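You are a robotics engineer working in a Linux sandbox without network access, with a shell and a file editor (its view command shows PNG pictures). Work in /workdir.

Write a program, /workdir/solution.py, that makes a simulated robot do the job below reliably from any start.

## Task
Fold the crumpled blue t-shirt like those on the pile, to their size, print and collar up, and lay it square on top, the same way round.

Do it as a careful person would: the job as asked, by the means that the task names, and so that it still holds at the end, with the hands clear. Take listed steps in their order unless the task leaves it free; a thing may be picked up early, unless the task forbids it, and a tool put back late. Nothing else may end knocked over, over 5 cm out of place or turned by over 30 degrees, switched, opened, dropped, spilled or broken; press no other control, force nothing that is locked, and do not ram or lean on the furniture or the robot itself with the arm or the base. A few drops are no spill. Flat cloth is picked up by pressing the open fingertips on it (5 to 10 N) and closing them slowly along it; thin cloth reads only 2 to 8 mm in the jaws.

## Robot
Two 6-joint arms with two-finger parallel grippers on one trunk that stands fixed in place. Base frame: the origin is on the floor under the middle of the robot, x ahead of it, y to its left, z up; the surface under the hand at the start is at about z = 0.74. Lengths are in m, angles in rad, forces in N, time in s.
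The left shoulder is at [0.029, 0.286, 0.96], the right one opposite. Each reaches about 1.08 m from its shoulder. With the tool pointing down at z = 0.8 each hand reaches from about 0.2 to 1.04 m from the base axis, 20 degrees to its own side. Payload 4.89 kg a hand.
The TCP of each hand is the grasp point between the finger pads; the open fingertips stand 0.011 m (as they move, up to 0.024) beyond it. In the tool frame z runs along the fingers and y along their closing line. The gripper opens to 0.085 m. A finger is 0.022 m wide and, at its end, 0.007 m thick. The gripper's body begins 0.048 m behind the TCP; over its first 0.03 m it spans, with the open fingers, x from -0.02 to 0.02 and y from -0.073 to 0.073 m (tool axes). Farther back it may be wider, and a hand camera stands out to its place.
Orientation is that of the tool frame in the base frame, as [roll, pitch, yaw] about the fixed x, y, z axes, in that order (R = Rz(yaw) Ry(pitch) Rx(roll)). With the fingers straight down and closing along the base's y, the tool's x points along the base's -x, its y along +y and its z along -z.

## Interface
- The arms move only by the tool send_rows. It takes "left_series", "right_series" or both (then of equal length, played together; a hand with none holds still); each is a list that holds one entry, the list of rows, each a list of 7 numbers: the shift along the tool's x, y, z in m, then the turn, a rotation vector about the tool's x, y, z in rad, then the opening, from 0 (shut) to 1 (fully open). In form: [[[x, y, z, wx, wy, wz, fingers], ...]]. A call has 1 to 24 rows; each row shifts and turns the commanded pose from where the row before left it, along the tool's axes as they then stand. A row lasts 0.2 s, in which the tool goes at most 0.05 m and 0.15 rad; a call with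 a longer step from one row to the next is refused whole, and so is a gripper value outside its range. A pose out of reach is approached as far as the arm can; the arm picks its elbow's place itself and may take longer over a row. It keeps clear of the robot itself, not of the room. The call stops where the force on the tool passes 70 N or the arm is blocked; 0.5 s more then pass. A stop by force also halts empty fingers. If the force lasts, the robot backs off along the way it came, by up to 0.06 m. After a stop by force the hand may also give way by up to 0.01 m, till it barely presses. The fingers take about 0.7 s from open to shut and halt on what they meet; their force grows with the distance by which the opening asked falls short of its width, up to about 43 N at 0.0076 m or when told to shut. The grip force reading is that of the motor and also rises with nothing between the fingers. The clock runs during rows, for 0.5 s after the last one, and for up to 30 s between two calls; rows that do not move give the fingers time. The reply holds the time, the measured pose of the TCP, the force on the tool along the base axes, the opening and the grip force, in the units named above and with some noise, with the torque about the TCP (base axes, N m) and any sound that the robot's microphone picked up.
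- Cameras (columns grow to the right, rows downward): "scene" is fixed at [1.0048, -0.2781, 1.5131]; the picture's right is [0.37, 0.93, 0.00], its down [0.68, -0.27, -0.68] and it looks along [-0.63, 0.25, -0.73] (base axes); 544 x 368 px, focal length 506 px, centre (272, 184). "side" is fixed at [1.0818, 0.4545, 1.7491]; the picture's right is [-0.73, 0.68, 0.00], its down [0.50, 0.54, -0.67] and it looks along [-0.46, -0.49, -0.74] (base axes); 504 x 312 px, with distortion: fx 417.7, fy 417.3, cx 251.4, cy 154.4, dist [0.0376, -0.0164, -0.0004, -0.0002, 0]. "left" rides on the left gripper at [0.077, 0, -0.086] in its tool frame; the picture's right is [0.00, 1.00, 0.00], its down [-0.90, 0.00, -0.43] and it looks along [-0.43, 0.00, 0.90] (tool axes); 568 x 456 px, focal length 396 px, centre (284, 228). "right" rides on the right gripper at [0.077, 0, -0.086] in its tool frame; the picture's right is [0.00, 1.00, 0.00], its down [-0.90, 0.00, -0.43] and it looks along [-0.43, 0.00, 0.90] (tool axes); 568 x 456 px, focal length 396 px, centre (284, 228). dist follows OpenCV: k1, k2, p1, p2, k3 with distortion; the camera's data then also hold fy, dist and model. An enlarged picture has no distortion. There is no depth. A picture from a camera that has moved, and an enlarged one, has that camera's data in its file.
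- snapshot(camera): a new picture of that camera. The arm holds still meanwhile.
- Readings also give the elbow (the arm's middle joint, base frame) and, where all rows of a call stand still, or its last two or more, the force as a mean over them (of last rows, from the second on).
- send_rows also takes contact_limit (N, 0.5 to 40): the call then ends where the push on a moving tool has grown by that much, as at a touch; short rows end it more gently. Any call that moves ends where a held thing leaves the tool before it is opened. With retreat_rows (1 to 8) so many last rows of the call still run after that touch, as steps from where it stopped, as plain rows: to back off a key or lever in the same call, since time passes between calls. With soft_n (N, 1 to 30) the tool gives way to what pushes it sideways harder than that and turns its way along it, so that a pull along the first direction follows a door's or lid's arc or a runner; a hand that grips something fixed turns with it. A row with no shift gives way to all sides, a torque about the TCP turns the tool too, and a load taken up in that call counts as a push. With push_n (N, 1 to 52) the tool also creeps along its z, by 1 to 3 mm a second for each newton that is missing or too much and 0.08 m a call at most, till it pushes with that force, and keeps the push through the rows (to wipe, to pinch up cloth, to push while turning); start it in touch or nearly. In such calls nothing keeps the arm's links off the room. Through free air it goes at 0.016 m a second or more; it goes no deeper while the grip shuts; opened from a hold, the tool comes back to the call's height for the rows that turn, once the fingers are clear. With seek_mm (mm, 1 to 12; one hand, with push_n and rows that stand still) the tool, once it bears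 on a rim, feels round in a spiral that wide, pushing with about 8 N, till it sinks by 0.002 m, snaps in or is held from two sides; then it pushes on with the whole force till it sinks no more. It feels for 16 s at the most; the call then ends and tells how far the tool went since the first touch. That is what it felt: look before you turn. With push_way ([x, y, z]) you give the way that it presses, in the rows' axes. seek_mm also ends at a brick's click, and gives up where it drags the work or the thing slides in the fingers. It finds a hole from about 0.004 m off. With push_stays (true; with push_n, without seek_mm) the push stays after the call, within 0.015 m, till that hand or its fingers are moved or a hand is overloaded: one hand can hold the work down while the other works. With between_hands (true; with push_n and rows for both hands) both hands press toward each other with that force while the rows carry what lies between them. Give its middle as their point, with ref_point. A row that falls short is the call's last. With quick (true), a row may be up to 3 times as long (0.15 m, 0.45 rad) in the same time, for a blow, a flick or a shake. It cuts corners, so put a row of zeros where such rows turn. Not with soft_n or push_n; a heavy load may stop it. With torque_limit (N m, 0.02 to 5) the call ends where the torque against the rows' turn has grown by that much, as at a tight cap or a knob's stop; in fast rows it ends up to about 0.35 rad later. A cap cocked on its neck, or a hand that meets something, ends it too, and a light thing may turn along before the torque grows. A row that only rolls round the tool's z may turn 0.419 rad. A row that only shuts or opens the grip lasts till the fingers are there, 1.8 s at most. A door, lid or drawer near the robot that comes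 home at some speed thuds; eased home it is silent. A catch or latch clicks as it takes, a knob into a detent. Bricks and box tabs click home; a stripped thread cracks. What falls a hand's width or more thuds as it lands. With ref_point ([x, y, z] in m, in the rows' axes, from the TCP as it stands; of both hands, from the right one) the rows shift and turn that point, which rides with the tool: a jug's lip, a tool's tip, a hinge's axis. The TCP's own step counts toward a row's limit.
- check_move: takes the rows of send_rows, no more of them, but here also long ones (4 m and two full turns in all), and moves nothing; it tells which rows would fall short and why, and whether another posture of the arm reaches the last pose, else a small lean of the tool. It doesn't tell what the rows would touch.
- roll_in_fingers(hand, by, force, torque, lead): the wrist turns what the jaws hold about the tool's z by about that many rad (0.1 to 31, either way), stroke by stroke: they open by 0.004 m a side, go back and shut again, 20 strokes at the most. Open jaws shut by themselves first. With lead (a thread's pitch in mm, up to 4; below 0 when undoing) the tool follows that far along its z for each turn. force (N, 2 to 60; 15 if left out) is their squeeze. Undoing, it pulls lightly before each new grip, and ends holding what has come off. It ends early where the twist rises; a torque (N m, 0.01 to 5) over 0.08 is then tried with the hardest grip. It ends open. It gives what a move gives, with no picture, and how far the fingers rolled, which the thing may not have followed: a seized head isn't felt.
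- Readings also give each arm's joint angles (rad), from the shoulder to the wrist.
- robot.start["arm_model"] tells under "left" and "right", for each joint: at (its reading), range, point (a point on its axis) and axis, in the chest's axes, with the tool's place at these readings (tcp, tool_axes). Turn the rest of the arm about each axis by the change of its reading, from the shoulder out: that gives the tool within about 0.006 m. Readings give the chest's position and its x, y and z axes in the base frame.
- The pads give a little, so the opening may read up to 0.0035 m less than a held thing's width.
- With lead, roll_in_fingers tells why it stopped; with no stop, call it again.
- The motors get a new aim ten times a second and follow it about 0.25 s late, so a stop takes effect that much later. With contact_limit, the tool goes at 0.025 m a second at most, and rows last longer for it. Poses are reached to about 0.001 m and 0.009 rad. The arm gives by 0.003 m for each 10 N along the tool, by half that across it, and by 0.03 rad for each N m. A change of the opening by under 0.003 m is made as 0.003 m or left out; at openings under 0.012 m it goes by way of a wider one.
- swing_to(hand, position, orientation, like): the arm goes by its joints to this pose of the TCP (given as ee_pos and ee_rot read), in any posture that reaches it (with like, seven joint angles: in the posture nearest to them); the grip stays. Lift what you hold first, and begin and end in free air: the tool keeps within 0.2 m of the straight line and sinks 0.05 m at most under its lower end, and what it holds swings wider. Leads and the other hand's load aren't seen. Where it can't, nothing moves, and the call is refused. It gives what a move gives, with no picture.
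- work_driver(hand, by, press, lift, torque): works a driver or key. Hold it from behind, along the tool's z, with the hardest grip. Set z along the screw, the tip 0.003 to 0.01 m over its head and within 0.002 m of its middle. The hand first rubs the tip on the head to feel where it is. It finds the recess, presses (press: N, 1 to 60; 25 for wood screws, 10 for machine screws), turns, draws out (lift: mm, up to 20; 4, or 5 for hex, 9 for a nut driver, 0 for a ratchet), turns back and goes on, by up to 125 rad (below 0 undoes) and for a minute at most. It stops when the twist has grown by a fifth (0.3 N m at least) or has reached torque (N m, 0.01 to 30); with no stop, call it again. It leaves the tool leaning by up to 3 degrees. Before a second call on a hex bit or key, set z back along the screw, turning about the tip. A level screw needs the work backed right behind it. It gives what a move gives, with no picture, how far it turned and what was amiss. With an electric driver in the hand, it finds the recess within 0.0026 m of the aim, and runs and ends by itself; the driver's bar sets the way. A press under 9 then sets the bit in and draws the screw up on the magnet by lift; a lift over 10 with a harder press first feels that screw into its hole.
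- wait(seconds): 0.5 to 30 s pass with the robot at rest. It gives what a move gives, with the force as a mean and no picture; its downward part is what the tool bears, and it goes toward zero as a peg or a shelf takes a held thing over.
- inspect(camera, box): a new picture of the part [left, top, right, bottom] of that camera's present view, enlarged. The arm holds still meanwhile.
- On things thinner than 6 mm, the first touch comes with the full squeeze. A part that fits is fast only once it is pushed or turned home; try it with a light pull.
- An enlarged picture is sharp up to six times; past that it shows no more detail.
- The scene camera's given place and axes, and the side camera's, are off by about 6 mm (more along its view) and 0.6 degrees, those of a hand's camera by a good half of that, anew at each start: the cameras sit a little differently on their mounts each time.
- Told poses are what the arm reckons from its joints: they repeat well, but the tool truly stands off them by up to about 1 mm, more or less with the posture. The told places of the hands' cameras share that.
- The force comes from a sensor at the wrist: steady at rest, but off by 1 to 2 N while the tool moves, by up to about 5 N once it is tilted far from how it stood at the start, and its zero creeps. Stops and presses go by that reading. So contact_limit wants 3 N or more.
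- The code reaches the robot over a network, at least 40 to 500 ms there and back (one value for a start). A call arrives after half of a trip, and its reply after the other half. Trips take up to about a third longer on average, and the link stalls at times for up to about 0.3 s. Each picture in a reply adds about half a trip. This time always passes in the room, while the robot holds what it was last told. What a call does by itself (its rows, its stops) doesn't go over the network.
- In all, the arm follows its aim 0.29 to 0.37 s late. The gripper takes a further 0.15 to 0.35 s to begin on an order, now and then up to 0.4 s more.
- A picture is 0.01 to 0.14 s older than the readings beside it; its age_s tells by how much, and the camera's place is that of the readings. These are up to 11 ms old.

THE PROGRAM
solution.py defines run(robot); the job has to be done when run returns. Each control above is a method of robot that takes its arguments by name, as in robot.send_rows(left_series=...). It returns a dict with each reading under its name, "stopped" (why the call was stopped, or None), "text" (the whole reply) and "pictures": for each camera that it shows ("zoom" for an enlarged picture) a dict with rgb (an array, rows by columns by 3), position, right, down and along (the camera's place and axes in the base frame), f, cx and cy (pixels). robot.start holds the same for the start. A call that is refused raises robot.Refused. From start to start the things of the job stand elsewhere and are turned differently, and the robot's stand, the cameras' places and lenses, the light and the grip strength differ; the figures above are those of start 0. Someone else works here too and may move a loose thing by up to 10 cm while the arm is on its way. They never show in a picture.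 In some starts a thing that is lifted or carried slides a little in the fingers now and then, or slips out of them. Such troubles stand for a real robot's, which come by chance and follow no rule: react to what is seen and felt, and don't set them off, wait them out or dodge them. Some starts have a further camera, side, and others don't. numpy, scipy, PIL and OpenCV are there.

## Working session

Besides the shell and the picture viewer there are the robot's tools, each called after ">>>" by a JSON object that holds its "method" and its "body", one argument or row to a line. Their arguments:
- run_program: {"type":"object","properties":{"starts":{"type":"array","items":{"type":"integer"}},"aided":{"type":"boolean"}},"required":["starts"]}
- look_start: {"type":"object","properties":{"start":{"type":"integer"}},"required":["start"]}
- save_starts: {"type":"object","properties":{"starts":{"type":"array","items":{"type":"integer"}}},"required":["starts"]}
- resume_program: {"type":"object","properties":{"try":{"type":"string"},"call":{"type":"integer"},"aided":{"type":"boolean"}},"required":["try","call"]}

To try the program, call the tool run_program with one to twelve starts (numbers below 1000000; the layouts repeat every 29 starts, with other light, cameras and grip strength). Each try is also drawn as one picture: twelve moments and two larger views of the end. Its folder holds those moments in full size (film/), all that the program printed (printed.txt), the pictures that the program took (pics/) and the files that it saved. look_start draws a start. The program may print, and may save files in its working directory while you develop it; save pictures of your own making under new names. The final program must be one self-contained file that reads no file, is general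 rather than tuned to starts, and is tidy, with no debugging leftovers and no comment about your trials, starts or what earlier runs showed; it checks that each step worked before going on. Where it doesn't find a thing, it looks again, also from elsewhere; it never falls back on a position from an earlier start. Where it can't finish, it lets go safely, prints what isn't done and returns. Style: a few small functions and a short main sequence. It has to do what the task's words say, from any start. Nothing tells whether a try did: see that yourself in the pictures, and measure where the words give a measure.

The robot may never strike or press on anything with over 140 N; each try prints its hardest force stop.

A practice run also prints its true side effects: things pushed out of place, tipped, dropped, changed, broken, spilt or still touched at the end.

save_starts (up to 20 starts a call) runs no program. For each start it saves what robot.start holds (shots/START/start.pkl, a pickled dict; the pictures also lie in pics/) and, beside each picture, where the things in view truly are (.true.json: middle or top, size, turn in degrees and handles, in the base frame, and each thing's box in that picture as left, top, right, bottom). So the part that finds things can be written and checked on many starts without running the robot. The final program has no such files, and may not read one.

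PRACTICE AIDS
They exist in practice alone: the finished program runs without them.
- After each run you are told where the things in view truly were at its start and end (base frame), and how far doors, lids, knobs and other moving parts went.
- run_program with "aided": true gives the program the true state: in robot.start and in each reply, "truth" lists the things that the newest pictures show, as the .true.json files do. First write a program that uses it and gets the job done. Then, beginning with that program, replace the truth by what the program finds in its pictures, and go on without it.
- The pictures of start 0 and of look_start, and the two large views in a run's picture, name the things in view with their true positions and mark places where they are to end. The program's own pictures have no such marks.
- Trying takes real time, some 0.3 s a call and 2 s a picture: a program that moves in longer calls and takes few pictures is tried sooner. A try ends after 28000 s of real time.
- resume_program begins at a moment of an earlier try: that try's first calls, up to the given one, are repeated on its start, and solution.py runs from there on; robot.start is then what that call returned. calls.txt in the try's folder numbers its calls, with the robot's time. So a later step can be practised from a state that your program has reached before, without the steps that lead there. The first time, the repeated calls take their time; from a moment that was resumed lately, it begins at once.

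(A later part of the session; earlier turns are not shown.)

```bash
cd /workdir && wc -l src/main.py && sed -n 1,420p src/main.py
```

```text
890 src/main.py
"""Fold the crumpled t-shirt like those on the pile and lay it on top of them."""
from collections import namedtuple
from contextlib import suppress

import cv2
import numpy as np
from scipy.spatial.transform import Rotation

HANDS = ("left", "right")
OTHER = {"left": "right", "right": "left"}
SIDE = {"left": 1, "right": -1}
TABLE = 0.74
OPEN = 0.085    # the fingers' widest gap
BITE = 0.028    # so much of a cloth's edge goes between the fingers
TIP = 0.024     # from the TCP to the shut fingertips
TILT = 0.22     # of the tool, to pinch up many layers
REACH = 1.04    # from a shoulder, for a hand that carries the folded shirt
ATTEMPTS = 10
CELL = 0.002    # of the maps seen from above
GRID = np.stack(np.meshgrid(np.arange(0.1, 1.4, CELL), np.arange(-1.1, 1.1, CELL), indexing="ij"), -1)

# Half the outline of a flat t-shirt about its middle: toward the hem, toward the side.
HALF_SHIRT = np.array([(-0.24, 0.06), (-0.195, 0.15), (-0.13, 0.26), (-0.045, 0.215),
                       (-0.05, 0.172), (0.09, 0.172), (0.23, 0.172)])
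SHIRT = np.vstack([HALF_SHIRT, HALF_SHIRT[::-1] * (1, -1)])

Aim = namedtuple("Aim", "xy z yaw gap tilt", defaults=(None, None, 0))
Pick = namedtuple("Pick", "xy out")    # a spot to pinch, and the way from it to the cloth's edge
View = namedtuple("View", "cloth logo table")
Packet = namedtuple("Packet", "frame length width top logo")
Desk = namedtuple("Desk", "top pile site")


class Setback(Exception):
    """A step did not work."""


class Missed(Setback):
    """The fingers shut on nothing."""


class Short(Setback):
    """A hand did not get to its aim."""


def require(condition, trouble, kind=Setback):
    if not condition:
        raise kind(trouble)


def norm(vector):
    return np.linalg.norm(vector, axis=-1)


class Frame:
    """An origin on the table with an axis u, and v to the left of it."""

    def __init__(self, origin, axis):
        self.origin, self.u = np.asarray(origin, float), axis / norm(axis)
        self.v = np.array([-self.u[1], self.u[0]])
        self.yaw = np.arctan2(self.u[1], self.u[0])

    def at(self, along, across):
        return self.origin + np.multiply.outer(along, self.u) + np.multiply.outer(across, self.v)

    def local(self, points):
        return (points - self.origin) @ self.u, (points - self.origin) @ self.v


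# ---------------------------------------------------------------- moving

class Arms:
    """Moves the fingertips of both hands; a tool points down and leans outward only to reach."""

    def __init__(self, robot):
        self.robot, self.state = robot, robot.start
        chest = np.array(robot.start["chest position"])
        self.shoulder = {h: chest + robot.start["arm_model"][h]["point"][0] for h in HANDS}
        self.gap = {h: OPEN for h in HANDS}
        self.aim_error = {h: np.zeros(2) for h in HANDS}    # of the hand's camera: ahead, to the left

    def reach(self, hand, xy):
        return norm(xy - self.shoulder[hand][:2])

    def pose(self, hand):
        return np.array(self.state[hand + "_ee_pos"]), Rotation.from_euler("xyz", self.state[hand + "_ee_rot"])

    def place(self, hand):
        """Where the fingertips are."""
        position, turn = self.pose(hand)
        fingers = turn.apply([0, 0, 1])
        tip = position + TIP * fingers - [0, 0, 0.011 * norm(fingers[:2])]
        _, _, z, w = (turn * Rotation.from_rotvec([0, np.pi, 0])).as_quat()
        return Aim(tip[:2], tip[2], 2 * np.arctan(z / w), self.gap[hand])

    def holds(self, hand):
        return self.gap[hand] == 0 and self.state[hand + "_finger_gap"] > 0.001

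    def tool_pose(self, hand, xy, z, yaw, tilt):
        """The pose that puts the fingertips there, with the least lean that the arm needs for it."""
        out = (xy - self.shoulder[hand][:2]) / self.reach(hand, xy)
        lean = np.linspace(0, 1.1, 221)
        wrist = np.hypot(np.sqrt(max(self.reach(hand, xy) ** 2 - 0.127 ** 2, 0)) - 0.267 * np.sin(lean) - 0.1 * np.cos(lean),
                         z - self.shoulder[hand][2] + 0.267 * np.cos(lean) - 0.1 * np.sin(lean))
        lean = lean[np.argmin(np.maximum(wrist, 0.8))]
        turn = Rotation.from_rotvec([lean * out[1], -lean * out[0], 0]) * Rotation.from_euler("xyz", [tilt, np.pi, yaw])
        return np.array([*xy, z + 0.011 * np.sin(lean)]) - turn.apply([0, 0, TIP]), turn

    def path(self, hands, stops, speed):
        """Poses and gaps of the hands, about a row apart, on straight lines through the stops."""
        here = {h: np.hstack(self.place(h)) for h in hands}
        path = [{h: (*self.pose(h), self.gap[h]) for h in hands}]
        for stop in stops:
            there = dict(here)
            for h, (xy, z, yaw, gap, tilt) in stop.items():
                out = xy - self.shoulder[h][:2]
                there[h] = np.array([*xy, z, np.arctan2(out[1], out[0]) if yaw is None else yaw,
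                                     here[h][4] if gap is None else gap, tilt])
            count = max(max(norm(there[h][:3] - here[h][:3]) / (0.2 * speed), abs(there[h][3] - here[h][3]) / 0.13)
                        for h in hands)
            for share in np.linspace(0, 1, int(count) + 2)[1:]:
                between = {h: here[h] + share * (there[h] - here[h]) for h in hands}
                path.append({h: (*self.tool_pose(h, p[:2], p[2], p[3], p[5]), p[4]) for h, p in between.items()})
            here = there
        return path

    def move(self, *stops, speed=0.22, rest=0):
        """Goes through the stops (hand: Aim), then stands still for so many rows."""
        hands = [h for h in HANDS if any(h in stop for stop in stops)]
        held = [h for h in hands if self.holds(h)]
        path = self.path(hands, stops, speed)
        rows = [row for a, b in zip(path, path[1:] + path[-1:] * rest) for row in rows_between(a, b)]
        rows += rows[-1:] * (rest - 1)
        for first in range(0, len(rows), 24):
            part = rows[first:first + 24]
            self.send({h: [row[h][0] for row in part] for h in hands})
            for h in hands:
                require(h not in held or self.holds(h), f"the cloth slipped out of the {h} hand")
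                require(norm(self.pose(h)[0] - part[-1][h][1]) < 0.025, f"the {h} hand fell short", Short)

    def grip(self, hands, gap, rest=0, **options):
        self.send({h: [[0] * 6 + [self.gap[h] / OPEN]] * rest + [[0] * 6 + [gap / OPEN]] for h in hands}, **options)

    def send(self, rows, **options):
        try:
            self.state = self.robot.send_rows(**{h + "_series": [r] for h, r in rows.items()}, **options)
        except self.robot.Refused as refusal:
            raise Setback(str(refusal))
        self.gap.update({h: r[-1][6] * OPEN for h, r in rows.items()})
        require(not self.state["stopped"], self.state["stopped"])

    def travel(self, first, *stops):
        """As move, but an idle hand makes way, and low hands first go straight up."""
        for hand, aim in list(first.items()):
            idle = OTHER[hand]
            if idle not in first and not self.holds(idle):
                first = {**first, idle: Aim(np.array([0.45, SIDE[idle] * np.clip(SIDE[idle] * aim.xy[1] + 0.58, 0.35, 0.85)]), 1.05)}
        low = {h: self.place(h) for h in first if self.place(h).z < TABLE + 0.09}
        rise = [{h: p._replace(z=p.z + 0.06) for h, p in low.items()}] if low else []
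        self.move(*rise, first, *stops)


def rows_between(start, end):
    """Rows (hand: the row and the position it leads to) that keep within a row's limits."""
    shift = {h: end[h][0] - start[h][0] for h in start}
    turn = {h: (start[h][1].inv() * end[h][1]).as_rotvec() for h in start}
    count = 1 + int(max(max(norm(shift[h]) / 0.0495, norm(turn[h]) / 0.148) for h in start))
    for i in range(count):
        row = {}
        for h, (position, rotation, _) in start.items():
            axes = rotation * Rotation.from_rotvec(turn[h] * i / count)
            numbers = [*axes.inv().apply(shift[h] / count), *turn[h] / count, np.clip(end[h][2] / OPEN, 0, 1)]
            row[h] = [float(n) for n in numbers], position + shift[h] * (i + 1) / count
        yield row


# ---------------------------------------------------------------- seeing

def see(picture, height=TABLE + 0.004):
    """Maps of what the picture shows, taken to lie at that height. Colours count against the table's."""
    rgb = cv2.GaussianBlur(picture["rgb"].astype(np.float32), (0, 0), 0.8) + 4
    warmth = np.log(rgb[..., 0] / rgb[..., 2])
    warmth -= np.percentile(warmth[(rgb.max(2) > 40) & (warmth < 0.75)], 85)
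    light = rgb[..., 2] / np.median(rgb[..., 2][abs(warmth) < 0.05])
    ray = np.dstack([GRID, np.full(GRID.shape[:2], height)]) - picture["position"]
    depth = np.maximum(ray @ picture["along"], 1e-3)
    column = (picture["cx"] + picture["f"] * (ray @ picture["right"]) / depth).astype(np.float32)
    row = (picture["cy"] + picture["f"] * (ray @ picture["down"]) / depth).astype(np.float32)
    warmth, light = (cv2.remap(image, column, row, cv2.INTER_LINEAR) for image in (warmth, light))
    DEV['ortho'] = cv2.remap(picture["rgb"], column, row, cv2.INTER_LINEAR)  #dev
    blue = morph((warmth < -0.55) & (light > 0.2), cv2.MORPH_OPEN, 0.002)
    white = (warmth < -0.2) & (light > 0.85) & morph(blue, cv2.MORPH_DILATE, 0.016)
    logo = morph((warmth > 0.4) & (light > 0.1), cv2.MORPH_CLOSE, 0.012)
    table = morph((abs(warmth) < 0.11) & (light > 0.4), cv2.MORPH_OPEN, 0.02)
    return View(morph(blue | white | logo, cv2.MORPH_CLOSE, 0.004), logo, table)


def morph(mask, operation, radius):
    size = 2 * round(radius / CELL) + 1
    return cv2.morphologyEx(mask.astype(np.uint8), operation, cv2.getStructuringElement(cv2.MORPH_ELLIPSE, (size, size))) > 0


def outlines(mask):
    """The outlines of a map's patches, largest first."""
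    found, _ = cv2.findContours(mask.astype(np.uint8), cv2.RETR_EXTERNAL, cv2.CHAIN_APPROX_NONE)
    return sorted((GRID[c[:, 0, 1], c[:, 0, 0]] for c in found), key=area, reverse=True)


def area(outline):
    return cv2.contourArea(outline.astype(np.float32))


def cells(points):
    return np.round((points - GRID[0, 0]) / CELL).astype(np.int32)


def filled(outline):
    return cv2.fillPoly(np.zeros(GRID.shape[:2], np.uint8), [cells(outline)[:, ::-1]], 1) > 0


def box(points, toward):
    """The least rectangle round the points: its frame, with u as near that direction as may be, length and width."""
    middle, _, angle = cv2.minAreaRect(points.astype(np.float32))
    angles = np.radians(angle + 90 * np.arange(4))
    axes = np.column_stack([np.cos(angles), np.sin(angles)])
    frame = Frame(middle, axes[np.argmax(axes @ toward)])
    return frame, *np.ptp(frame.local(points), axis=1)


def covered(pile, margin):
    along, across = pile.frame.local(GRID)
    return (abs(along) < pile.length / 2 + margin) & (abs(across) < pile.width / 2 + margin)


def find_packets(view, top):
    """Folded shirts in view. The logo lies nearer the fold than the collar, so u points to the collar."""
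    patches = outlines(morph(filled_all(view.cloth), cv2.MORPH_OPEN, 0.04))
    for logo in outlines(view.logo):
        middle, radius = cv2.minEnclosingCircle(logo.astype(np.float32))
        if radius < 0.03 or area(logo) < 0.65 * np.pi * radius ** 2:
            continue
        middle = GRID[filled(logo)].mean(0)
        for patch in patches:
            frame, length, width = box(patch, GRID[filled(patch)].mean(0) - middle)
            if filled(patch)[tuple(cells(middle))] and max(length, width) < 0.33 and area(patch) > 0.75 * length * width:
                along, across = frame.local(GRID[view.cloth & morph(filled(patch), cv2.MORPH_DILATE, 0.02)])
                along = along[abs(across) < width / 3]
                yield Packet(Frame(frame.at((along.min() + along.max()) / 2, 0), frame.u), np.ptp(along), width, top, middle)


def filled_all(mask):
    return np.any([filled(outline) for outline in outlines(mask)[:4]] + [mask], axis=0)


def picture_of(arms, hand, xy, z=1.27, yaw=0.0):
    """A picture of that spot from above, or from as near as the arm gets."""
    aim = Aim(xy, z, yaw, OPEN)
    for _ in range(12):
        position, turn = arms.tool_pose(hand, aim.xy, z, yaw, 0)
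        eye, look = position + turn.apply([0.077, 0, -0.086]), turn.apply([-0.36, 0, 1])
        aim = aim._replace(xy=aim.xy + 0.25 * (xy - eye[:2] - look[:2] * (TABLE - eye[2]) / look[2]))
    with suppress(Short):
        arms.travel({hand: aim})
    picture = arms.robot.snapshot(camera=hand)["pictures"][hand]
    error = Rotation.from_rotvec([0, 0, yaw]).apply([*arms.aim_error[hand], 0])
    return {**picture, "position": picture["position"] - error}


def nearer(arms, xy):
    return min(HANDS, key=lambda hand: arms.reach(hand, xy))


def measure_pile(arms, pile):
    """Two pictures from above give the pile's height, then its outline at that height."""
    hand = nearer(arms, pile.frame.origin)
    pictures, logos = [], []
    for across in (0.06, -0.06):
        pictures.append(picture_of(arms, hand, pile.frame.at(0, across), 1.12, pile.frame.yaw))
        found = packet_near(pictures[-1], pile)
        logos.append(found.logo)
    slopes = [(p["position"][:2] - logo) / (p["position"][2] - pile.top) for p, logo in zip(pictures, logos)]
    parallax = slopes[0] - slopes[1]
    pile = pile._replace(top=pile.top + (logos[1] - logos[0]) @ parallax / (parallax @ parallax))
    a, b = (packet_near(picture, pile) for picture in pictures)
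    pile = Packet(Frame((a.frame.origin + b.frame.origin) / 2, a.frame.u + b.frame.u),
                  (a.length + b.length) / 2, (a.width + b.width) / 2, pile.top, (a.logo + b.logo) / 2)
    note('pile', pile.frame.origin, np.degrees(pile.frame.yaw), pile.length, pile.width, pile.top, pile.frame.local(pile.logo))  #dev
    show('pile', pile.frame.origin, [corners_of(*pile[:3])], half=0.2)  #dev
    return pile


def packet_near(picture, pile):
    found = [p for p in find_packets(see(picture, pile.top), pile.top) if norm(p.frame.origin - pile.frame.origin) < 0.16]
    require(found, "the pile is not where it was")
    return found[0]


def survey(arms, known):
    """Finds the table, the pile and the loose shirt; a shirt that is nowhere else lies on the known pile."""
    table = cloth = np.zeros(GRID.shape[:2], bool)
    packets = [known.pile] if known else []
    for x, y in ((0.42, 0.3), (0.3, 0.25), (0.55, 0.2), (0.45, 0.45)):
        arms.travel({h: Aim(np.array([x, SIDE[h] * y]), 1.34, 0.0, OPEN) for h in HANDS})
        for hand in HANDS:
            picture = arms.robot.snapshot(camera=hand)["pictures"][hand]
            view = see(picture)
            for patch in outlines(view.table)[:1]:
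                table = table | filled(patch)
            cloth = cloth | view.cloth
            packets += find_packets(see(picture, TABLE + 0.04), TABLE + 0.04)
        if packets and table.any():
            top = filled(cv2.convexHull(GRID[table].astype(np.float32))[:, 0])
            pile = known.pile if known else max(packets, key=lambda p: min(p.length, p.width))
            loose = outlines(cloth & top & ~covered(pile, 0.05))
            if loose and area(loose[0]) > 0.015:
                with suppress(Setback):
                    pile = measure_pile(arms, pile)
                return Desk(top, pile, plan_site(arms, top, pile)), loose[0].mean(0)
    require(known, "the shirt and the pile were not both found")
    return known, None


def room(free, spots, shape):
    """How clear of the bounds of the free map a shape's points stay at each of those spots."""
    under = cells(spots[:, None] + shape).clip(0, np.array(free.shape) - 1) + 1
    clearance = cv2.distanceTransform(np.pad(free, 1).astype(np.uint8), cv2.DIST_L2, 5) * CELL
    return clearance[under[..., 0], under[..., 1]].min(1)


def plan_site(arms, top, pile):
    """Where the flat shirt lies clear of the pile and the table's edge, with little stretch of the arms."""
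    edges = Frame((0, 0), box(GRID[top], np.array([1, 0]))[0].u)
    spots = GRID[230:-150:5, 150:-150:5].reshape(-1, 2)
    shirt = edges.at(*np.vstack([SHIRT, SHIRT / 2, SHIRT * (1, 0), SHIRT * (-0.9, 0.9)]).T)
    clear = room(top & ~covered(pile, 0.02), spots, shirt)
    strain = np.max([arms.reach(h, spots + edges.at(0.22, SIDE[h] * 0.06)) for h in HANDS], 0)
    cramp = np.maximum(0.37 - np.min([arms.reach(h, spots + edges.at(-0.245, SIDE[h] * 0.075)) for h in HANDS], 0), 0)
    best = np.argmin(strain + 3 * np.maximum(strain - 0.92, 0) + 9 * cramp - 2 * np.minimum(clear, 0.06) + 9 * (clear < 0.02))
    require(clear[best] >= 0.02, "there is no room to spread the shirt")
    note('site', spots[best], np.degrees(edges.yaw), strain[best], clear[best])  #dev
    return Frame(spots[best], edges.u)


def find_shirt(arms, desk, xy=None, turn=0):
    """The outline of the shirt near that spot, and whether its print shows."""
    xy = desk.site.origin if xy is None else xy
    for _ in range(3):
        view = see(picture_of(arms, nearer(arms, xy), xy, yaw=desk.site.yaw + turn))
        patches = outlines(view.cloth & desk.top & ~covered(desk.pile, 0.012))
        require(patches and area(patches[0]) > 0.01, "the shirt is not in view")
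        middle = (patches[0].min(0) + patches[0].max(0)) / 2
        if norm(middle - xy) < 0.15:
            break
        xy = middle
    return patches[0], (view.logo & filled(patches[0])).sum() * CELL ** 2 > 0.0042


def calibrate(arms, desk):
    """The flat shirt seems to shift as the camera turns; that tells how far off the camera's aim is."""
    hand = nearer(arms, desk.site.origin)
    turn = -SIDE[hand]
    turned, straight = (complex(*GRID[filled(find_shirt(arms, desk, turn=t)[0])].mean(0)) for t in (turn, 0))
    error = (turned - straight) / (np.exp(1j * turn) - 1) / np.exp(1j * desk.site.yaw)
    note('aim', error.real, error.imag)  #dev
    if abs(error) < 0.02:
        arms.aim_error[hand] += (error.real, error.imag)


def corner(outline, direction, bite=0.025):
    """The pick that far inside the outline's farthest point in that direction."""
    tip = outline[np.argmax(outline @ direction)]
    out = tip - GRID[filled(outline) & (norm(GRID - tip) < 0.05)].mean(0)
    return Pick(tip - bite * out / norm(out), out / norm(out))


def rim(outline, xy, out, bite=BITE):
    """The pick that far inside the place where a line from that spot leaves the outline."""
    along, across = Frame(xy, out).local(outline)
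    require(np.any(abs(across) < 0.006), "the shirt's edge is not where it should be")
    return Pick(xy + (along[abs(across) < 0.006].max() - bite) * out, out)


def hem_corner(outline, frame, hand):
    """The pick at the hem's corner on that hand's side, with the shirt's side edge between the fingers."""
    tip = Frame(*corner(outline, frame.u + 0.8 * SIDE[hand] * frame.v, 0))
    end, out = (tip.u - SIDE[hand] * tip.v) / np.sqrt(2), (tip.u + SIDE[hand] * tip.v) / np.sqrt(2)
    return rim(outline, tip.origin - 0.018 * end, out)


def sleeve_end(outline, frame, hand):
    return rim(outline, frame.at(-0.12, 0), SIDE[hand] * frame.v)


# ---------------------------------------------------------------- handling cloth

def shutting_along(way, near):
    """The yaw, nearest the given one, at which the fingers shut along that way."""
    return near + (np.arctan2(way[1], way[0]) - near) % np.pi - np.pi / 2


def straddle(arms, desk, hand, pick, gap):
    """The aim above the table with one fingertip over the pick, and the other that far out from it."""
    xy, out = pick
    arm = Frame(xy, xy - arms.shoulder[hand][:2])
    if arms.reach(hand, xy) > 0.9:
        out = arm.v * np.sign(arm.v @ out)
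    require(not covered(desk.pile, 0.018)[tuple(cells(np.array([xy, xy + gap * out])).T)].any(),
            "the shirt lies too near the pile")
    return Aim(xy + gap / 2 * out, TABLE + 0.06, shutting_along(out, arm.yaw - 0.3 * SIDE[hand]), gap)


def pinch(arms, desk, picks, gap=0.042, tilt=0.0):
    """Presses one fingertip on the cloth (hand: Pick), and sweeps the edge in to it with the other.

    On many layers, a tilt keeps the sweeping fingertip down on the table."""
    aims, rows = {}, {}
    for h, pick in picks.items():
        aim = straddle(arms, desk, h, pick, gap)
        inward = np.sign((aim.xy - pick.xy) @ [np.sin(aim.yaw), -np.cos(aim.yaw)])
        aims[h] = aim._replace(tilt=-inward * tilt)
```

```bash
cd /workdir && sed -n 420,1000p src/main.py
```

```text
        aims[h] = aim._replace(tilt=-inward * tilt)
        rows[h] = [[0, float(step * inward * gap / 6), step * tilt * gap / 3, 0, 0, 0, share * gap / OPEN]
                   for step, share in ((0, 1), (0, 1), (0, 1), (1, 0.67), (1, 0.33), (1, 0), (0, 0))]
    arms.travel(aims, {h: aim._replace(z=TABLE + 0.008 + 0.025 * tilt) for h, aim in aims.items()})
    arms.send(rows, push_n=7)
    snap(arms, picks)  #dev
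    note('gaps', [arms.state[h + '_finger_gap'] * 1000 for h in picks])  #dev
    if not all(arms.holds(h) for h in picks):
        arms.grip(picks, gap)
        raise Missed("the fingers missed the cloth")


def catch(arms, desk, hand, pick):
    """Shuts the fingers just clear of the table, on an edge that stands up; tells whether they hold it."""
    aim = straddle(arms, desk, hand, Pick(pick.xy - 0.018 * pick.out, pick.out), 0.068)
    arms.travel({hand: aim}, {hand: aim._replace(z=TABLE + 0.004)})
    snap(arms, [hand])  #dev
    arms.send({hand: [[0] * 6 + [share * aim.gap / OPEN] for share in (0.8, 0.6, 0.4, 0.2, 0, 0, 0)]})
    snap(arms, [hand])  #dev
    note('catch', arms.state[hand + '_finger_gap'] * 1000)  #dev
    if not arms.holds(hand):
        arms.grip([hand], 0.042)
    return arms.holds(hand)


def retried(step):
    """After a miss, the step begins again with a fresh look."""
    def again(*args):
        for _ in range(2):
            try:
                return step(*args)
            except Missed as miss:
                print(miss)
                note('MISS')  #dev
        return step(*args)
    return again


def release(arms, ways):
    """Lets go, and tips the pinched ends over in those directions as the fingers rise."""
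    arms.grip(ways, 0.028)
    places = {h: arms.place(h) for h in ways}
    arms.move({h: Aim(xy + 0.04 * ways[h], z + 0.006, yaw) for h, (xy, z, yaw, *_) in places.items()}, speed=0.1)


def abreast(frame, along, span, z, square=False):
    """Aims side by side; square turns the fingers to shut along the frame."""
    return {h: Aim(frame.at(along, SIDE[h] * span / 2), z, frame.yaw - SIDE[h] * np.pi / 2 if square else None)
            for h in HANDS}


def stretch(arms, site, along, z, span, step):
    """Lifts the cloth and parts the hands till it is taut between them; gives that span."""
    arms.travel(abreast(site, along, span, z))
    slack = np.inf
    while True:
        arms.move(abreast(site, along, span, z), rest=2)
        pull = np.subtract(arms.state["right_mean force"], arms.state["left_mean force"])[:2] @ site.v
        slack = min(slack, pull)
        note('stretch', span, pull)  #dev
        if pull > slack + 2.5:
            return span
        span += step
        require(span < 0.65, "the shirt does not come taut")


def lay(arms, site, start, end, span, hang):
    """Brushes the hanging cloth down on the table between those places along the site, and lets go."""
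    way = np.sign(end - start)
    arms.move(abreast(site, start, span, TABLE + hang + 0.03),
              abreast(site, start + 0.05 * way, span, TABLE + hang - 0.05),
              abreast(site, end - 0.08 * way, span, TABLE + 0.06),
              abreast(site, end, span - 0.008, TABLE + 0.012))
    release(arms, {h: SIDE[h] * site.v for h in HANDS})


def fold_over(arms, ends, height, way, tug=0):
    """Carries the pinched spots over to their ends (hand: spot) in arcs, and lets go.

    The arcs end beyond that by the tug, which draws the flap straight."""
    stops = []
    for share in np.linspace(0, 1, 9)[1:]:
        stops.append({})
        for h, end in ends.items():
            xy, _, yaw, *_ = arms.place(h)
            turn = shutting_along(way, yaw) - yaw
            stops[-1][h] = Aim(xy + (end + tug * VAR['late'] - xy) * (1 - np.cos(np.pi * share)) / 2 + (1 - VAR['late']) * tug * np.sin(np.pi * share ** 2),
                               TABLE + height * share + 0.42 * norm(end - xy) * np.sin(np.pi * share),
                               yaw + share * turn * (abs(turn) < 0.9))
    arms.move(*stops, {h: stops[-1][h]._replace(xy=end) for h, end in ends.items()}, speed=0.16)
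    release(arms, {h: way for h in ends})


# ---------------------------------------------------------------- spreading

@retried
def pick_tip(arms, desk, xy):
    """Pinches an outstanding tip: one on the left, or on the right of a shirt spread face up. Gives the hand."""
    outline, face_up = find_shirt(arms, desk, xy)
    outward = outline - GRID[filled(outline)].mean(0)
    side = -1 if face_up and area(outline) > 0.1 else 1
    merit = norm(outward) + 0.4 * side * outward @ desk.site.v - covered(desk.pile, 0.05)[tuple(cells(outline).T)]
    tip = corner(outline, outward[np.argmax(merit)])
    show('heap', outline.mean(0), [outline], [tip.xy])  #dev
    hand = "left" if arms.reach("left", tip.xy) < 0.95 else "right"
    pinch(arms, desk, {hand: tip})
    return hand


def trail(arms, site, hand):
    """Lets the shirt hang from the hand, then draws it out so that its lowest corner lies on the table."""
    foot = site.at(-0.08, -SIDE[hand] * 0.1)
    arms.move({hand: arms.place(hand)._replace(z=max(arms.place(hand).z, TABLE + 0.25))})
    arms.travel({hand: Aim(foot, TABLE + 0.6)})
    arms.move({hand: Aim(foot + 0.03 * SIDE[hand] * site.v, TABLE + 0.53)},
              {hand: Aim(site.at(-0.03, SIDE[hand] * 0.25), TABLE + 0.3)})
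    return foot


@retried
def pick_tail(arms, desk, hand, foot):
    """Pinches the end of the trail with that hand; gives its distance from the other hand."""
    held = arms.place(OTHER[hand])
    view = see(picture_of(arms, hand, foot + 0.05 * SIDE[hand] * desk.site.v, 1.12))
    patches = outlines(view.cloth & desk.top & ~covered(desk.pile, 0.012) & (norm(GRID - foot) < 0.35))
    require(patches, "the shirt's lowest corner is not in view")
    tip = corner(patches[0], foot - held.xy, 0.022)
    show('tail', foot, [patches[0]], [tip.xy])  #dev
    pinch(arms, desk, {hand: tip})
    return np.hypot(norm(tip.xy - held.xy), held.z - TABLE)


def lay_by_ends(arms, desk, hand, swaps):
    """A shirt hung by a cuff or a hem corner has the corner opposite, or the other cuff, lowest.

    A swap gives up the first grip, which may be neither, for the lowest corner."""
    for turn in range(3):
        foot = trail(arms, desk.site, hand)
        span = pick_tail(arms, desk, OTHER[hand], foot)
        if turn >= swaps:
            span = stretch(arms, desk.site, 0.08, TABLE + 0.39, span - 0.02, 0.024)
            if span > 0.46:
                return lay(arms, desk.site, 0.2, -0.19, span - 0.02, 0.35)
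        arms.travel(abreast(desk.site, 0.0, 0.3, TABLE + 0.3))
        arms.grip([hand], 0.04)
        arms.move({hand: Aim(desk.site.at(-0.1, SIDE[hand] * 0.4), TABLE + 0.3)})
        hand = OTHER[hand]
    raise Setback("no two opposite corners were found")


def find_hem(outline, site):
    """Picks at the corners of the hem, if that lies straight along the far side."""
    ends = [outline[np.argmax(outline @ (site.u + 0.8 * SIDE[h] * site.v))] for h in HANDS]
    hem = Frame(np.mean(ends, 0), np.array([[0, 1], [-1, 0]]) @ (ends[0] - ends[1]))
    along, across = hem.local(outline)
    width = norm(ends[0] - ends[1])
    body = filled(outline)[tuple(cells(hem.at(*np.mgrid[-0.15:-0.025:0.01, -0.12:0.12:0.01])).T)]
    note('hem?', width, along.max(), body.mean(), np.degrees(hem.yaw - site.yaw), np.ptp(across[along > -0.12]))  #dev
    if 0.27 < width < 0.37 and along.max() < 0.025 and body.mean() > 0.95 and np.ptp(across[along > -0.12]) < 0.39:
        return {h: hem_corner(outline, hem, h) for h in HANDS}


@retried
def lay_by_cuffs(arms, desk):
    """Unless the hem shows, the shirt lies as a triangle: one cuff is its peak, the other an end of its base."""
    site = desk.site
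    outline, _ = find_shirt(arms, desk, site.at(-0.03, 0))
    show('triangle', site.origin, [outline])  #dev
    if find_hem(outline, site):
        return
    cuffs = max(([corner(outline, site.v - 0.5 * site.u), corner(outline, site.u - 0.9 * site.v)],
                 [corner(outline, site.u + 0.9 * site.v), corner(outline, -site.v - 0.5 * site.u)]),
                key=lambda pair: norm(pair[0].xy - pair[1].xy))
    span = norm(cuffs[0].xy - cuffs[1].xy)
    note('cuffs', span)  #dev
    require(span > 0.41, "the second sleeve does not show")
    pinch(arms, desk, dict(zip(HANDS, cuffs)))
    span = stretch(arms, site, 0.1, TABLE + 0.4, span - 0.05, 0.024)
    lay(arms, site, 0.22, -0.19, span - 0.02, 0.36)


@retried
def lay_by_hem(arms, desk):
    site = desk.site
    outline, _ = find_shirt(arms, desk)
    hem = find_hem(outline, site)
    show('hem', site.origin, [outline], [p.xy for p in (hem or {}).values()])  #dev
    require(hem, "the hem does not show")
    pinch(arms, desk, hem)
    span = stretch(arms, site, -0.15, TABLE + 0.5, norm(hem["left"].xy - hem["right"].xy) - 0.025, 0.012)
    lay(arms, site, max(-0.33, 0.28 - site.origin[0]), 0.218, span - 0.006, 0.45)


def body_frame(outline, frame, start, end):
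    """The middle of the shirt with u along its two straight sides, and its length and width."""
    lines = [edge_line(outline, frame, side, start, end) for side in (1, -1)]
    frame = Frame((lines[0].origin + lines[1].origin) / 2, lines[0].u + lines[1].u)
    along, across = frame.local(outline)
    hem = np.median(along[(abs(across) < 0.07) & (along > along.mean())])
    width = np.subtract(*(frame.local(line.at((start + end) / 2, 0))[1] for line in lines))
    note('body', width, hem - along.min(), np.degrees(lines[0].yaw), np.degrees(lines[1].yaw))  #dev
    return Frame(frame.at((hem + along.min()) / 2, 0), frame.u), hem - along.min(), width


def neck(outline, frame):
    """The middle between the collar's two tips."""
    along, across = frame.local(outline)
    tips = [outline[np.argmin(along + (abs(across - side * 0.055) > 0.04))] for side in (1, -1)]
    note('neck', frame.local(np.mean(tips, 0))[1], norm(tips[0] - tips[1]), (tips[0] - tips[1]) @ frame.u)  #dev
    return np.mean(tips, 0)


def flat_frame(outline, site):
    """The middle of the flat shirt, with u from its neck to its hem."""
    along = site.local(outline)[0]
    body, length, _ = body_frame(outline, box(outline[along > along.max() - 0.24], site.u)[0], -0.1, 0.08)
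    hem = Frame(body.at(length / 2, 0), body.at(length / 2, 0) - neck(outline, body))
    return Frame(hem.at(-0.23, 0), hem.u)


def edge_line(outline, frame, side, start, end):
    """The straight line through that side of the outline between two places along the frame."""
    along, across = frame.local(outline)
    edge = (along > start) & (along < end) & (side * across > 0)
    require(edge.sum() > 20, "the shirt has no straight side")
    slope, offset = np.polyfit(along[edge], across[edge], 1)
    return Frame(frame.at(0, offset), frame.u + slope * frame.v)


def misfit(outline, frame):
    """Areas: of the body that the outline lacks, and of the outline beyond a flat shirt's."""
    cloth, shirt = filled(outline), filled(frame.at(*SHIRT.T))
    body = morph(shirt, cv2.MORPH_ERODE, 0.012) & (abs(frame.local(GRID)[1]) < 0.155)
    return (body & ~cloth).sum() * CELL ** 2, (cloth & ~morph(shirt, cv2.MORPH_DILATE, 0.03)).sum() * CELL ** 2


def spread(arms, desk, xy, swaps):
    """Lays the shirt flat and face down, with its collar toward the robot."""
    away = -np.sign(desk.site.local(desk.pile.frame.origin)[1])
    aside = desk._replace(site=Frame(desk.site.at(0, 0.03 * away), desk.site.u))
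    lay_by_ends(arms, aside, pick_tip(arms, desk, xy), swaps)
    lay_by_cuffs(arms, aside)
    for _ in range(3):
        lay_by_hem(arms, desk)
        outline, face_up = find_shirt(arms, desk)
        frame = flat_frame(outline, desk.site)
        lacking, beyond = misfit(outline, frame)
        note('misfit', lacking * 1e4, beyond * 1e4, face_up)  #dev
        show('flat', desk.site.origin, [outline, frame.at(*SHIRT.T)])  #dev
        require(not face_up, "the shirt lies face up")
        if lacking < 0.001 and beyond < 0.001:
            return
    raise Setback("the shirt does not lie flat")


# ---------------------------------------------------------------- folding

@retried
def fold_sleeve(arms, desk, hand, crease):
    outline, _ = find_shirt(arms, desk)
    pick = sleeve_end(outline, crease, hand)
    along, across = crease.local(pick.xy)
    end = crease.at(along, SIDE[hand] * 0.008 - across)
    show('side', desk.site.origin, [outline, crease.at(np.array([-0.3, 0.3]), np.zeros(2))], [pick.xy, end])  #dev
    pinch(arms, desk, {hand: pick})
    fold_over(arms, {hand: end}, 0.022, -SIDE[hand] * crease.v)


@retried
def fold_hem(arms, desk, hand, crease, flat):
    """The hem's corner, which the sleeve may have drawn up or over, goes to the mirror of its flat place."""
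    outline, _ = find_shirt(arms, desk)
    pick = hem_corner(outline, crease, hand)
    along, across = crease.local(hem_corner(flat, crease, hand).xy)
    end = crease.at(along - 0.003, SIDE[hand] * 0.003 - across)
    beyond = SIDE[hand] * crease.local(pick.xy)[1] + BITE
    note('hem out', beyond)  #dev
    show('side', desk.site.origin, [outline, crease.at(np.array([-0.3, 0.3]), np.zeros(2))], [pick.xy, end])  #dev
    if beyond > 0.008:
        if beyond > 0.05 or not catch(arms, desk, hand, pick):
            pinch(arms, desk, {hand: pick})
        fold_over(arms, {hand: end}, 0.014, -SIDE[hand] * crease.v, (VAR['tug'] + 0.012 * (beyond < 0.05)) * crease.u)


def fold_sides(arms, desk):
    calibrate(arms, desk)
    outline, _ = find_shirt(arms, desk)
    frame = flat_frame(outline, desk.site)
    note('flat at', frame.at(0.23, 0.172), frame.at(0.23, -0.172))  #dev
    for hand in ("right", "left"):
        crease = Frame(frame.at(0, SIDE[hand] * (desk.pile.width / 2 - 0.002)), frame.u)
        fold_sleeve(arms, desk, hand, crease)
        fold_hem(arms, desk, hand, crease, outline)


@retried
def fold_in_half(arms, desk):
    """Lays the collar on the hem; gives the place of the packet."""
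    outline, _ = find_shirt(arms, desk)
    strip, length, width = body_frame(outline, box(outline, desk.site.u)[0], -0.18, 0.08)
    collar = Frame(neck(outline, strip), strip.u)
    note('strip', length, width, np.ptp(strip.local(outline)[1]), area(outline) / length, np.degrees(strip.yaw))  #dev
    picks = {h: rim(outline, collar.at(0.06, SIDE[h] * 0.074), -strip.u, 0.032) for h in HANDS}
    along = np.mean([strip.local(pick.xy)[0] for pick in picks.values()])
    ends = {h: strip.at(-along, SIDE[h] * 0.075) for h in HANDS}
    show('strip', strip.origin, [corners_of(strip, length, desk.pile.width)], [p.xy for p in picks.values()] + list(ends.values()))  #dev
    require(length > 0.46 and abs(strip.local(collar.origin)[1]) < 0.014 and width > desk.pile.width - 0.022
            and np.ptp(strip.local(outline)[1]) < desk.pile.width + 0.02, "the sides are not folded straight")
    pinch(arms, desk, picks, 0.048, TILT)
    fold_over(arms, ends, 0.026, strip.u)
    return strip.at(length / 4, 0)


# ---------------------------------------------------------------- stacking

def find_packet(arms, desk, xy):
    """The outline and the measures of the folded shirt, seen by the camera that measures the pile."""
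    view = see(picture_of(arms, nearer(arms, desk.pile.frame.origin), xy, 1.12), TABLE + 0.012)
    patches = outlines(view.cloth & desk.top & ~covered(desk.pile, 0.012))
    require(patches, "the folded shirt is not in view")
    frame, length, width = body_frame(patches[0], box(patches[0], desk.site.u)[0], -0.085, 0.07)
    along = frame.local(patches[0])[0]
    packet = Packet(Frame(frame.at((along.min() + along.max()) / 2, 0), frame.u), np.ptp(along), width, None, None)
    note('packet', packet.length, width, np.ptp(frame.local(patches[0])[1]), area(patches[0]) / packet.length / width)  #dev
    show('packet', frame.origin, [corners_of(*packet[:3])], half=0.2)  #dev
    require(neat(view, patches[0], desk.pile._replace(frame=packet.frame)), "the shirt is not folded neatly")
    return patches[0], packet


def neat(view, outline, pile):
    """Whether that outline is square and like the pile's, with the logo round, in the middle and toward the fold."""
    logos = outlines(view.logo & filled(outline))
    if not logos:
        return False
    along, across = pile.frame.local(outline)
    edges = np.array([-along.min(), along.max(), -across.min(), across.max()]) - np.repeat([pile.length, pile.width], 2) / 2
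    roundness = area(logos[0]) / np.pi / cv2.minEnclosingCircle(logos[0].astype(np.float32))[1] ** 2
    logo = pile.frame.local(GRID[filled(logos[0])].mean(0))
    fill = area(outline) / np.prod(box(outline, pile.frame.u)[1:])
    note('neat', edges, fill, roundness, area(logos[0]) * 1e4, logo)  #dev
    return np.all(abs(edges) < [0.018, 0.024, 0.018, 0.018]) and fill > 0.86 and roundness > 0.8 and abs(logo[1]) < 0.016 < -logo[0]


def plan_stand(arms, desk, packet):
    """The nearest place for the pile at which both hands reach its far end, and pass each other's arm at its near end."""
    pile = desk.pile
    along, across = np.mgrid[-0.3:0.3:61j, -0.3:0.3:61j].reshape(2, -1)
    spots = pile.frame.at(along, across)
    edge = pile.frame.at(*np.mgrid[-1:2, -1:2].reshape(2, -1) * [[pile.length / 2], [pile.width / 2]]) - pile.frame.origin
    cost = abs(along) + abs(across)
    cost += 9 * ((room(desk.top & ~covered(packet, 0.05), spots, edge) < 0.005) & (cost > 0.005))
    for hand in HANDS:
        far, near = (pile.frame.at(along + end, across + SIDE[hand] * 0.08) for end in (0.14, -0.1))
        cost += 10 * np.maximum(arms.reach(hand, far) - REACH, 0)
        cost += 10 * np.maximum(0.342 - (near - arms.shoulder[OTHER[hand]][:2]) @ (1, 0.8 * SIDE[hand]), 0)
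    return spots[np.argmin(cost)]


def slide(arms, pile, xy):
    """Pushes the pile along its own axes to that spot, with both fingertips low at its side."""
    hand, middle = nearer(arms, pile.frame.origin), pile.frame.origin
    for axis, size in ((pile.frame.u, pile.length), (pile.frame.v, pile.width)):
        distance = (xy - middle) @ axis
        if abs(distance) > 0.005:
            way = np.sign(distance) * axis
            yaw = pile.frame.yaw + np.pi / 2 * (way @ pile.frame.v)
            start, end = middle - (size / 2 + 0.05) * way, middle + (abs(distance) - size / 2 - 0.012) * way
            arms.travel({hand: Aim(start, TABLE + 0.16, yaw, OPEN)}, {hand: Aim(start, TABLE - 0.004, yaw)})
            arms.move({hand: Aim(end, TABLE - 0.004, yaw)}, {hand: Aim(end - 0.03 * way, TABLE + 0.01, yaw)},
                      {hand: Aim(end - 0.03 * way, TABLE + 0.16, yaw)}, speed=0.1)
            middle = middle + distance * axis
    return pile._replace(frame=Frame(middle, pile.frame.u))


@retried
def carry(arms, desk, xy):
    """Lifts the packet by the ends of its fold, and brushes it down on the pile."""
    outline, (packet, length, width, *_) = find_packet(arms, desk, xy)
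    pile, top, span = desk.pile.frame, desk.pile.top, width - 0.044
    fold = np.mean([packet.local(rim(outline, packet.at(0, side * span / 2), -packet.u, 0.032).xy)[0] for side in (1, -1)])
    pinch(arms, desk, {h: Pick(packet.at(fold, SIDE[h] * span / 2), -packet.u) for h in HANDS}, 0.052, TILT)
    arms.move(abreast(packet, -0.07, span, TABLE + 0.12, True),
              abreast(packet, 0.0, span, top + length + 0.02, True),
              abreast(pile, 0.14, span, top + length + 0.02, True), speed=0.16, rest=2)
    cams(arms)  #dev
    arms.move(*(abreast(pile, along, span, top + height, True) for along, height in
                ((0.12, length - 0.03), (0.04, length - 0.08), (-0.06, 0.07), (fold + 0.001, 0.028))), speed=0.12)
    arms.grip(HANDS, 0.034)


def find_stack(arms, pile):
    """What shows of the pile with the shirt on it, and its outline."""
    picture = picture_of(arms, nearer(arms, pile.frame.origin), pile.frame.origin, 1.2, pile.frame.yaw)
    view = see(picture, pile.top + 0.01)
    patches = outlines(view.cloth & covered(pile, 0.2))
    require(patches, "the pile is not in view")
    show('final', pile.frame.origin, [corners_of(*pile[:3])], half=0.2)  #dev
    cams(arms)  #dev
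    return view, patches[0]


def stack(arms, desk, xy):
    """Lays the packet on the pile. A pile beyond one hand's reach is slid nearer for that, and back."""
    home = pile = measure_pile(arms, desk.pile)
    stand = plan_stand(arms, desk._replace(pile=home), find_packet(arms, desk._replace(pile=home), xy)[1])
    note('stand', home.frame.local(stand))  #dev
    try:
        if norm(stand - home.frame.origin) > 0.015:
            pile = slide(arms, home, stand)
            pile = measure_pile(arms, pile)
        carry(arms, desk._replace(pile=pile), xy)
        require(neat(*find_stack(arms, pile), pile), "the shirt does not lie square on the pile")
    finally:
        let_go(arms, desk.site)
        if pile is not home:
            pile = slide(arms, pile, home.frame.origin)
            neat(*find_stack(arms, pile), pile)  #dev


def take_off(arms, desk):
    """Takes the shirt off the pile again."""
    hand = nearer(arms, desk.pile.frame.origin)
    aim = Aim(desk.pile.frame.origin, desk.pile.top + 0.12, desk.pile.frame.yaw, 0.06)
    arms.travel({hand: aim}, {hand: aim._replace(z=desk.pile.top + 0.035)})
    arms.send({hand: [[0] * 6 + [gap / OPEN] for gap in (0.06, 0.06, 0.06, 0.04, 0.02, 0, 0)]}, push_n=6)
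    require(arms.holds(hand), "the shirt was not found")
    let_go(arms, desk.site)


def let_go(arms, site):
    """Puts down on the site whatever the hands hold."""
    holding = [h for h in HANDS if arms.holds(h)]
    with suppress(Setback):
        for hand in holding[1:]:
            arms.grip([hand], 0.04)
        for hand in holding[:1]:
            held = arms.place(hand)
            back = held.xy + (site.origin - held.xy) * 0.15
            arms.move({hand: Aim(back, max(held.z, TABLE + 0.4), held.yaw)})
            arms.travel({hand: Aim(site.origin, TABLE + 0.55)}, {hand: Aim(site.origin, TABLE + 0.08)})
    if any(arms.gap[h] == 0 for h in HANDS):
        with suppress(Setback):
            arms.grip(HANDS, 0.04)


def clear_hands(arms):
    """Takes the hands up and to their sides, singly, in case one is in the other's way."""
    for hand in 2 * sorted(HANDS, key=lambda h: -SIDE[h] * arms.place(h).xy[1]):
        with suppress(Setback):
            here = arms.place(hand)
            arms.move({hand: here._replace(z=max(here.z, TABLE + 0.15))}, {hand: Aim(np.array([0.45, SIDE[hand] * 0.5]), 1.1)})


def run(robot):
    robot = Spy(robot)  #dev
    arms, desk = Arms(robot), None
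    for attempt in range(ATTEMPTS):
        try:
            desk, xy = survey(arms, desk)
            if xy is None:
                take_off(arms, desk)
            spread(arms, desk, xy, swaps=min(attempt, 1))
            fold_sides(arms, desk)
            stack(arms, desk, fold_in_half(arms, desk))
            return
        except Setback as setback:
            print(setback)
            note('SETBACK', str(setback))  #dev
            let_go(arms, desk and desk.site)
            clear_hands(arms)
    print("not done: the shirt does not lie neatly folded on the pile")
```

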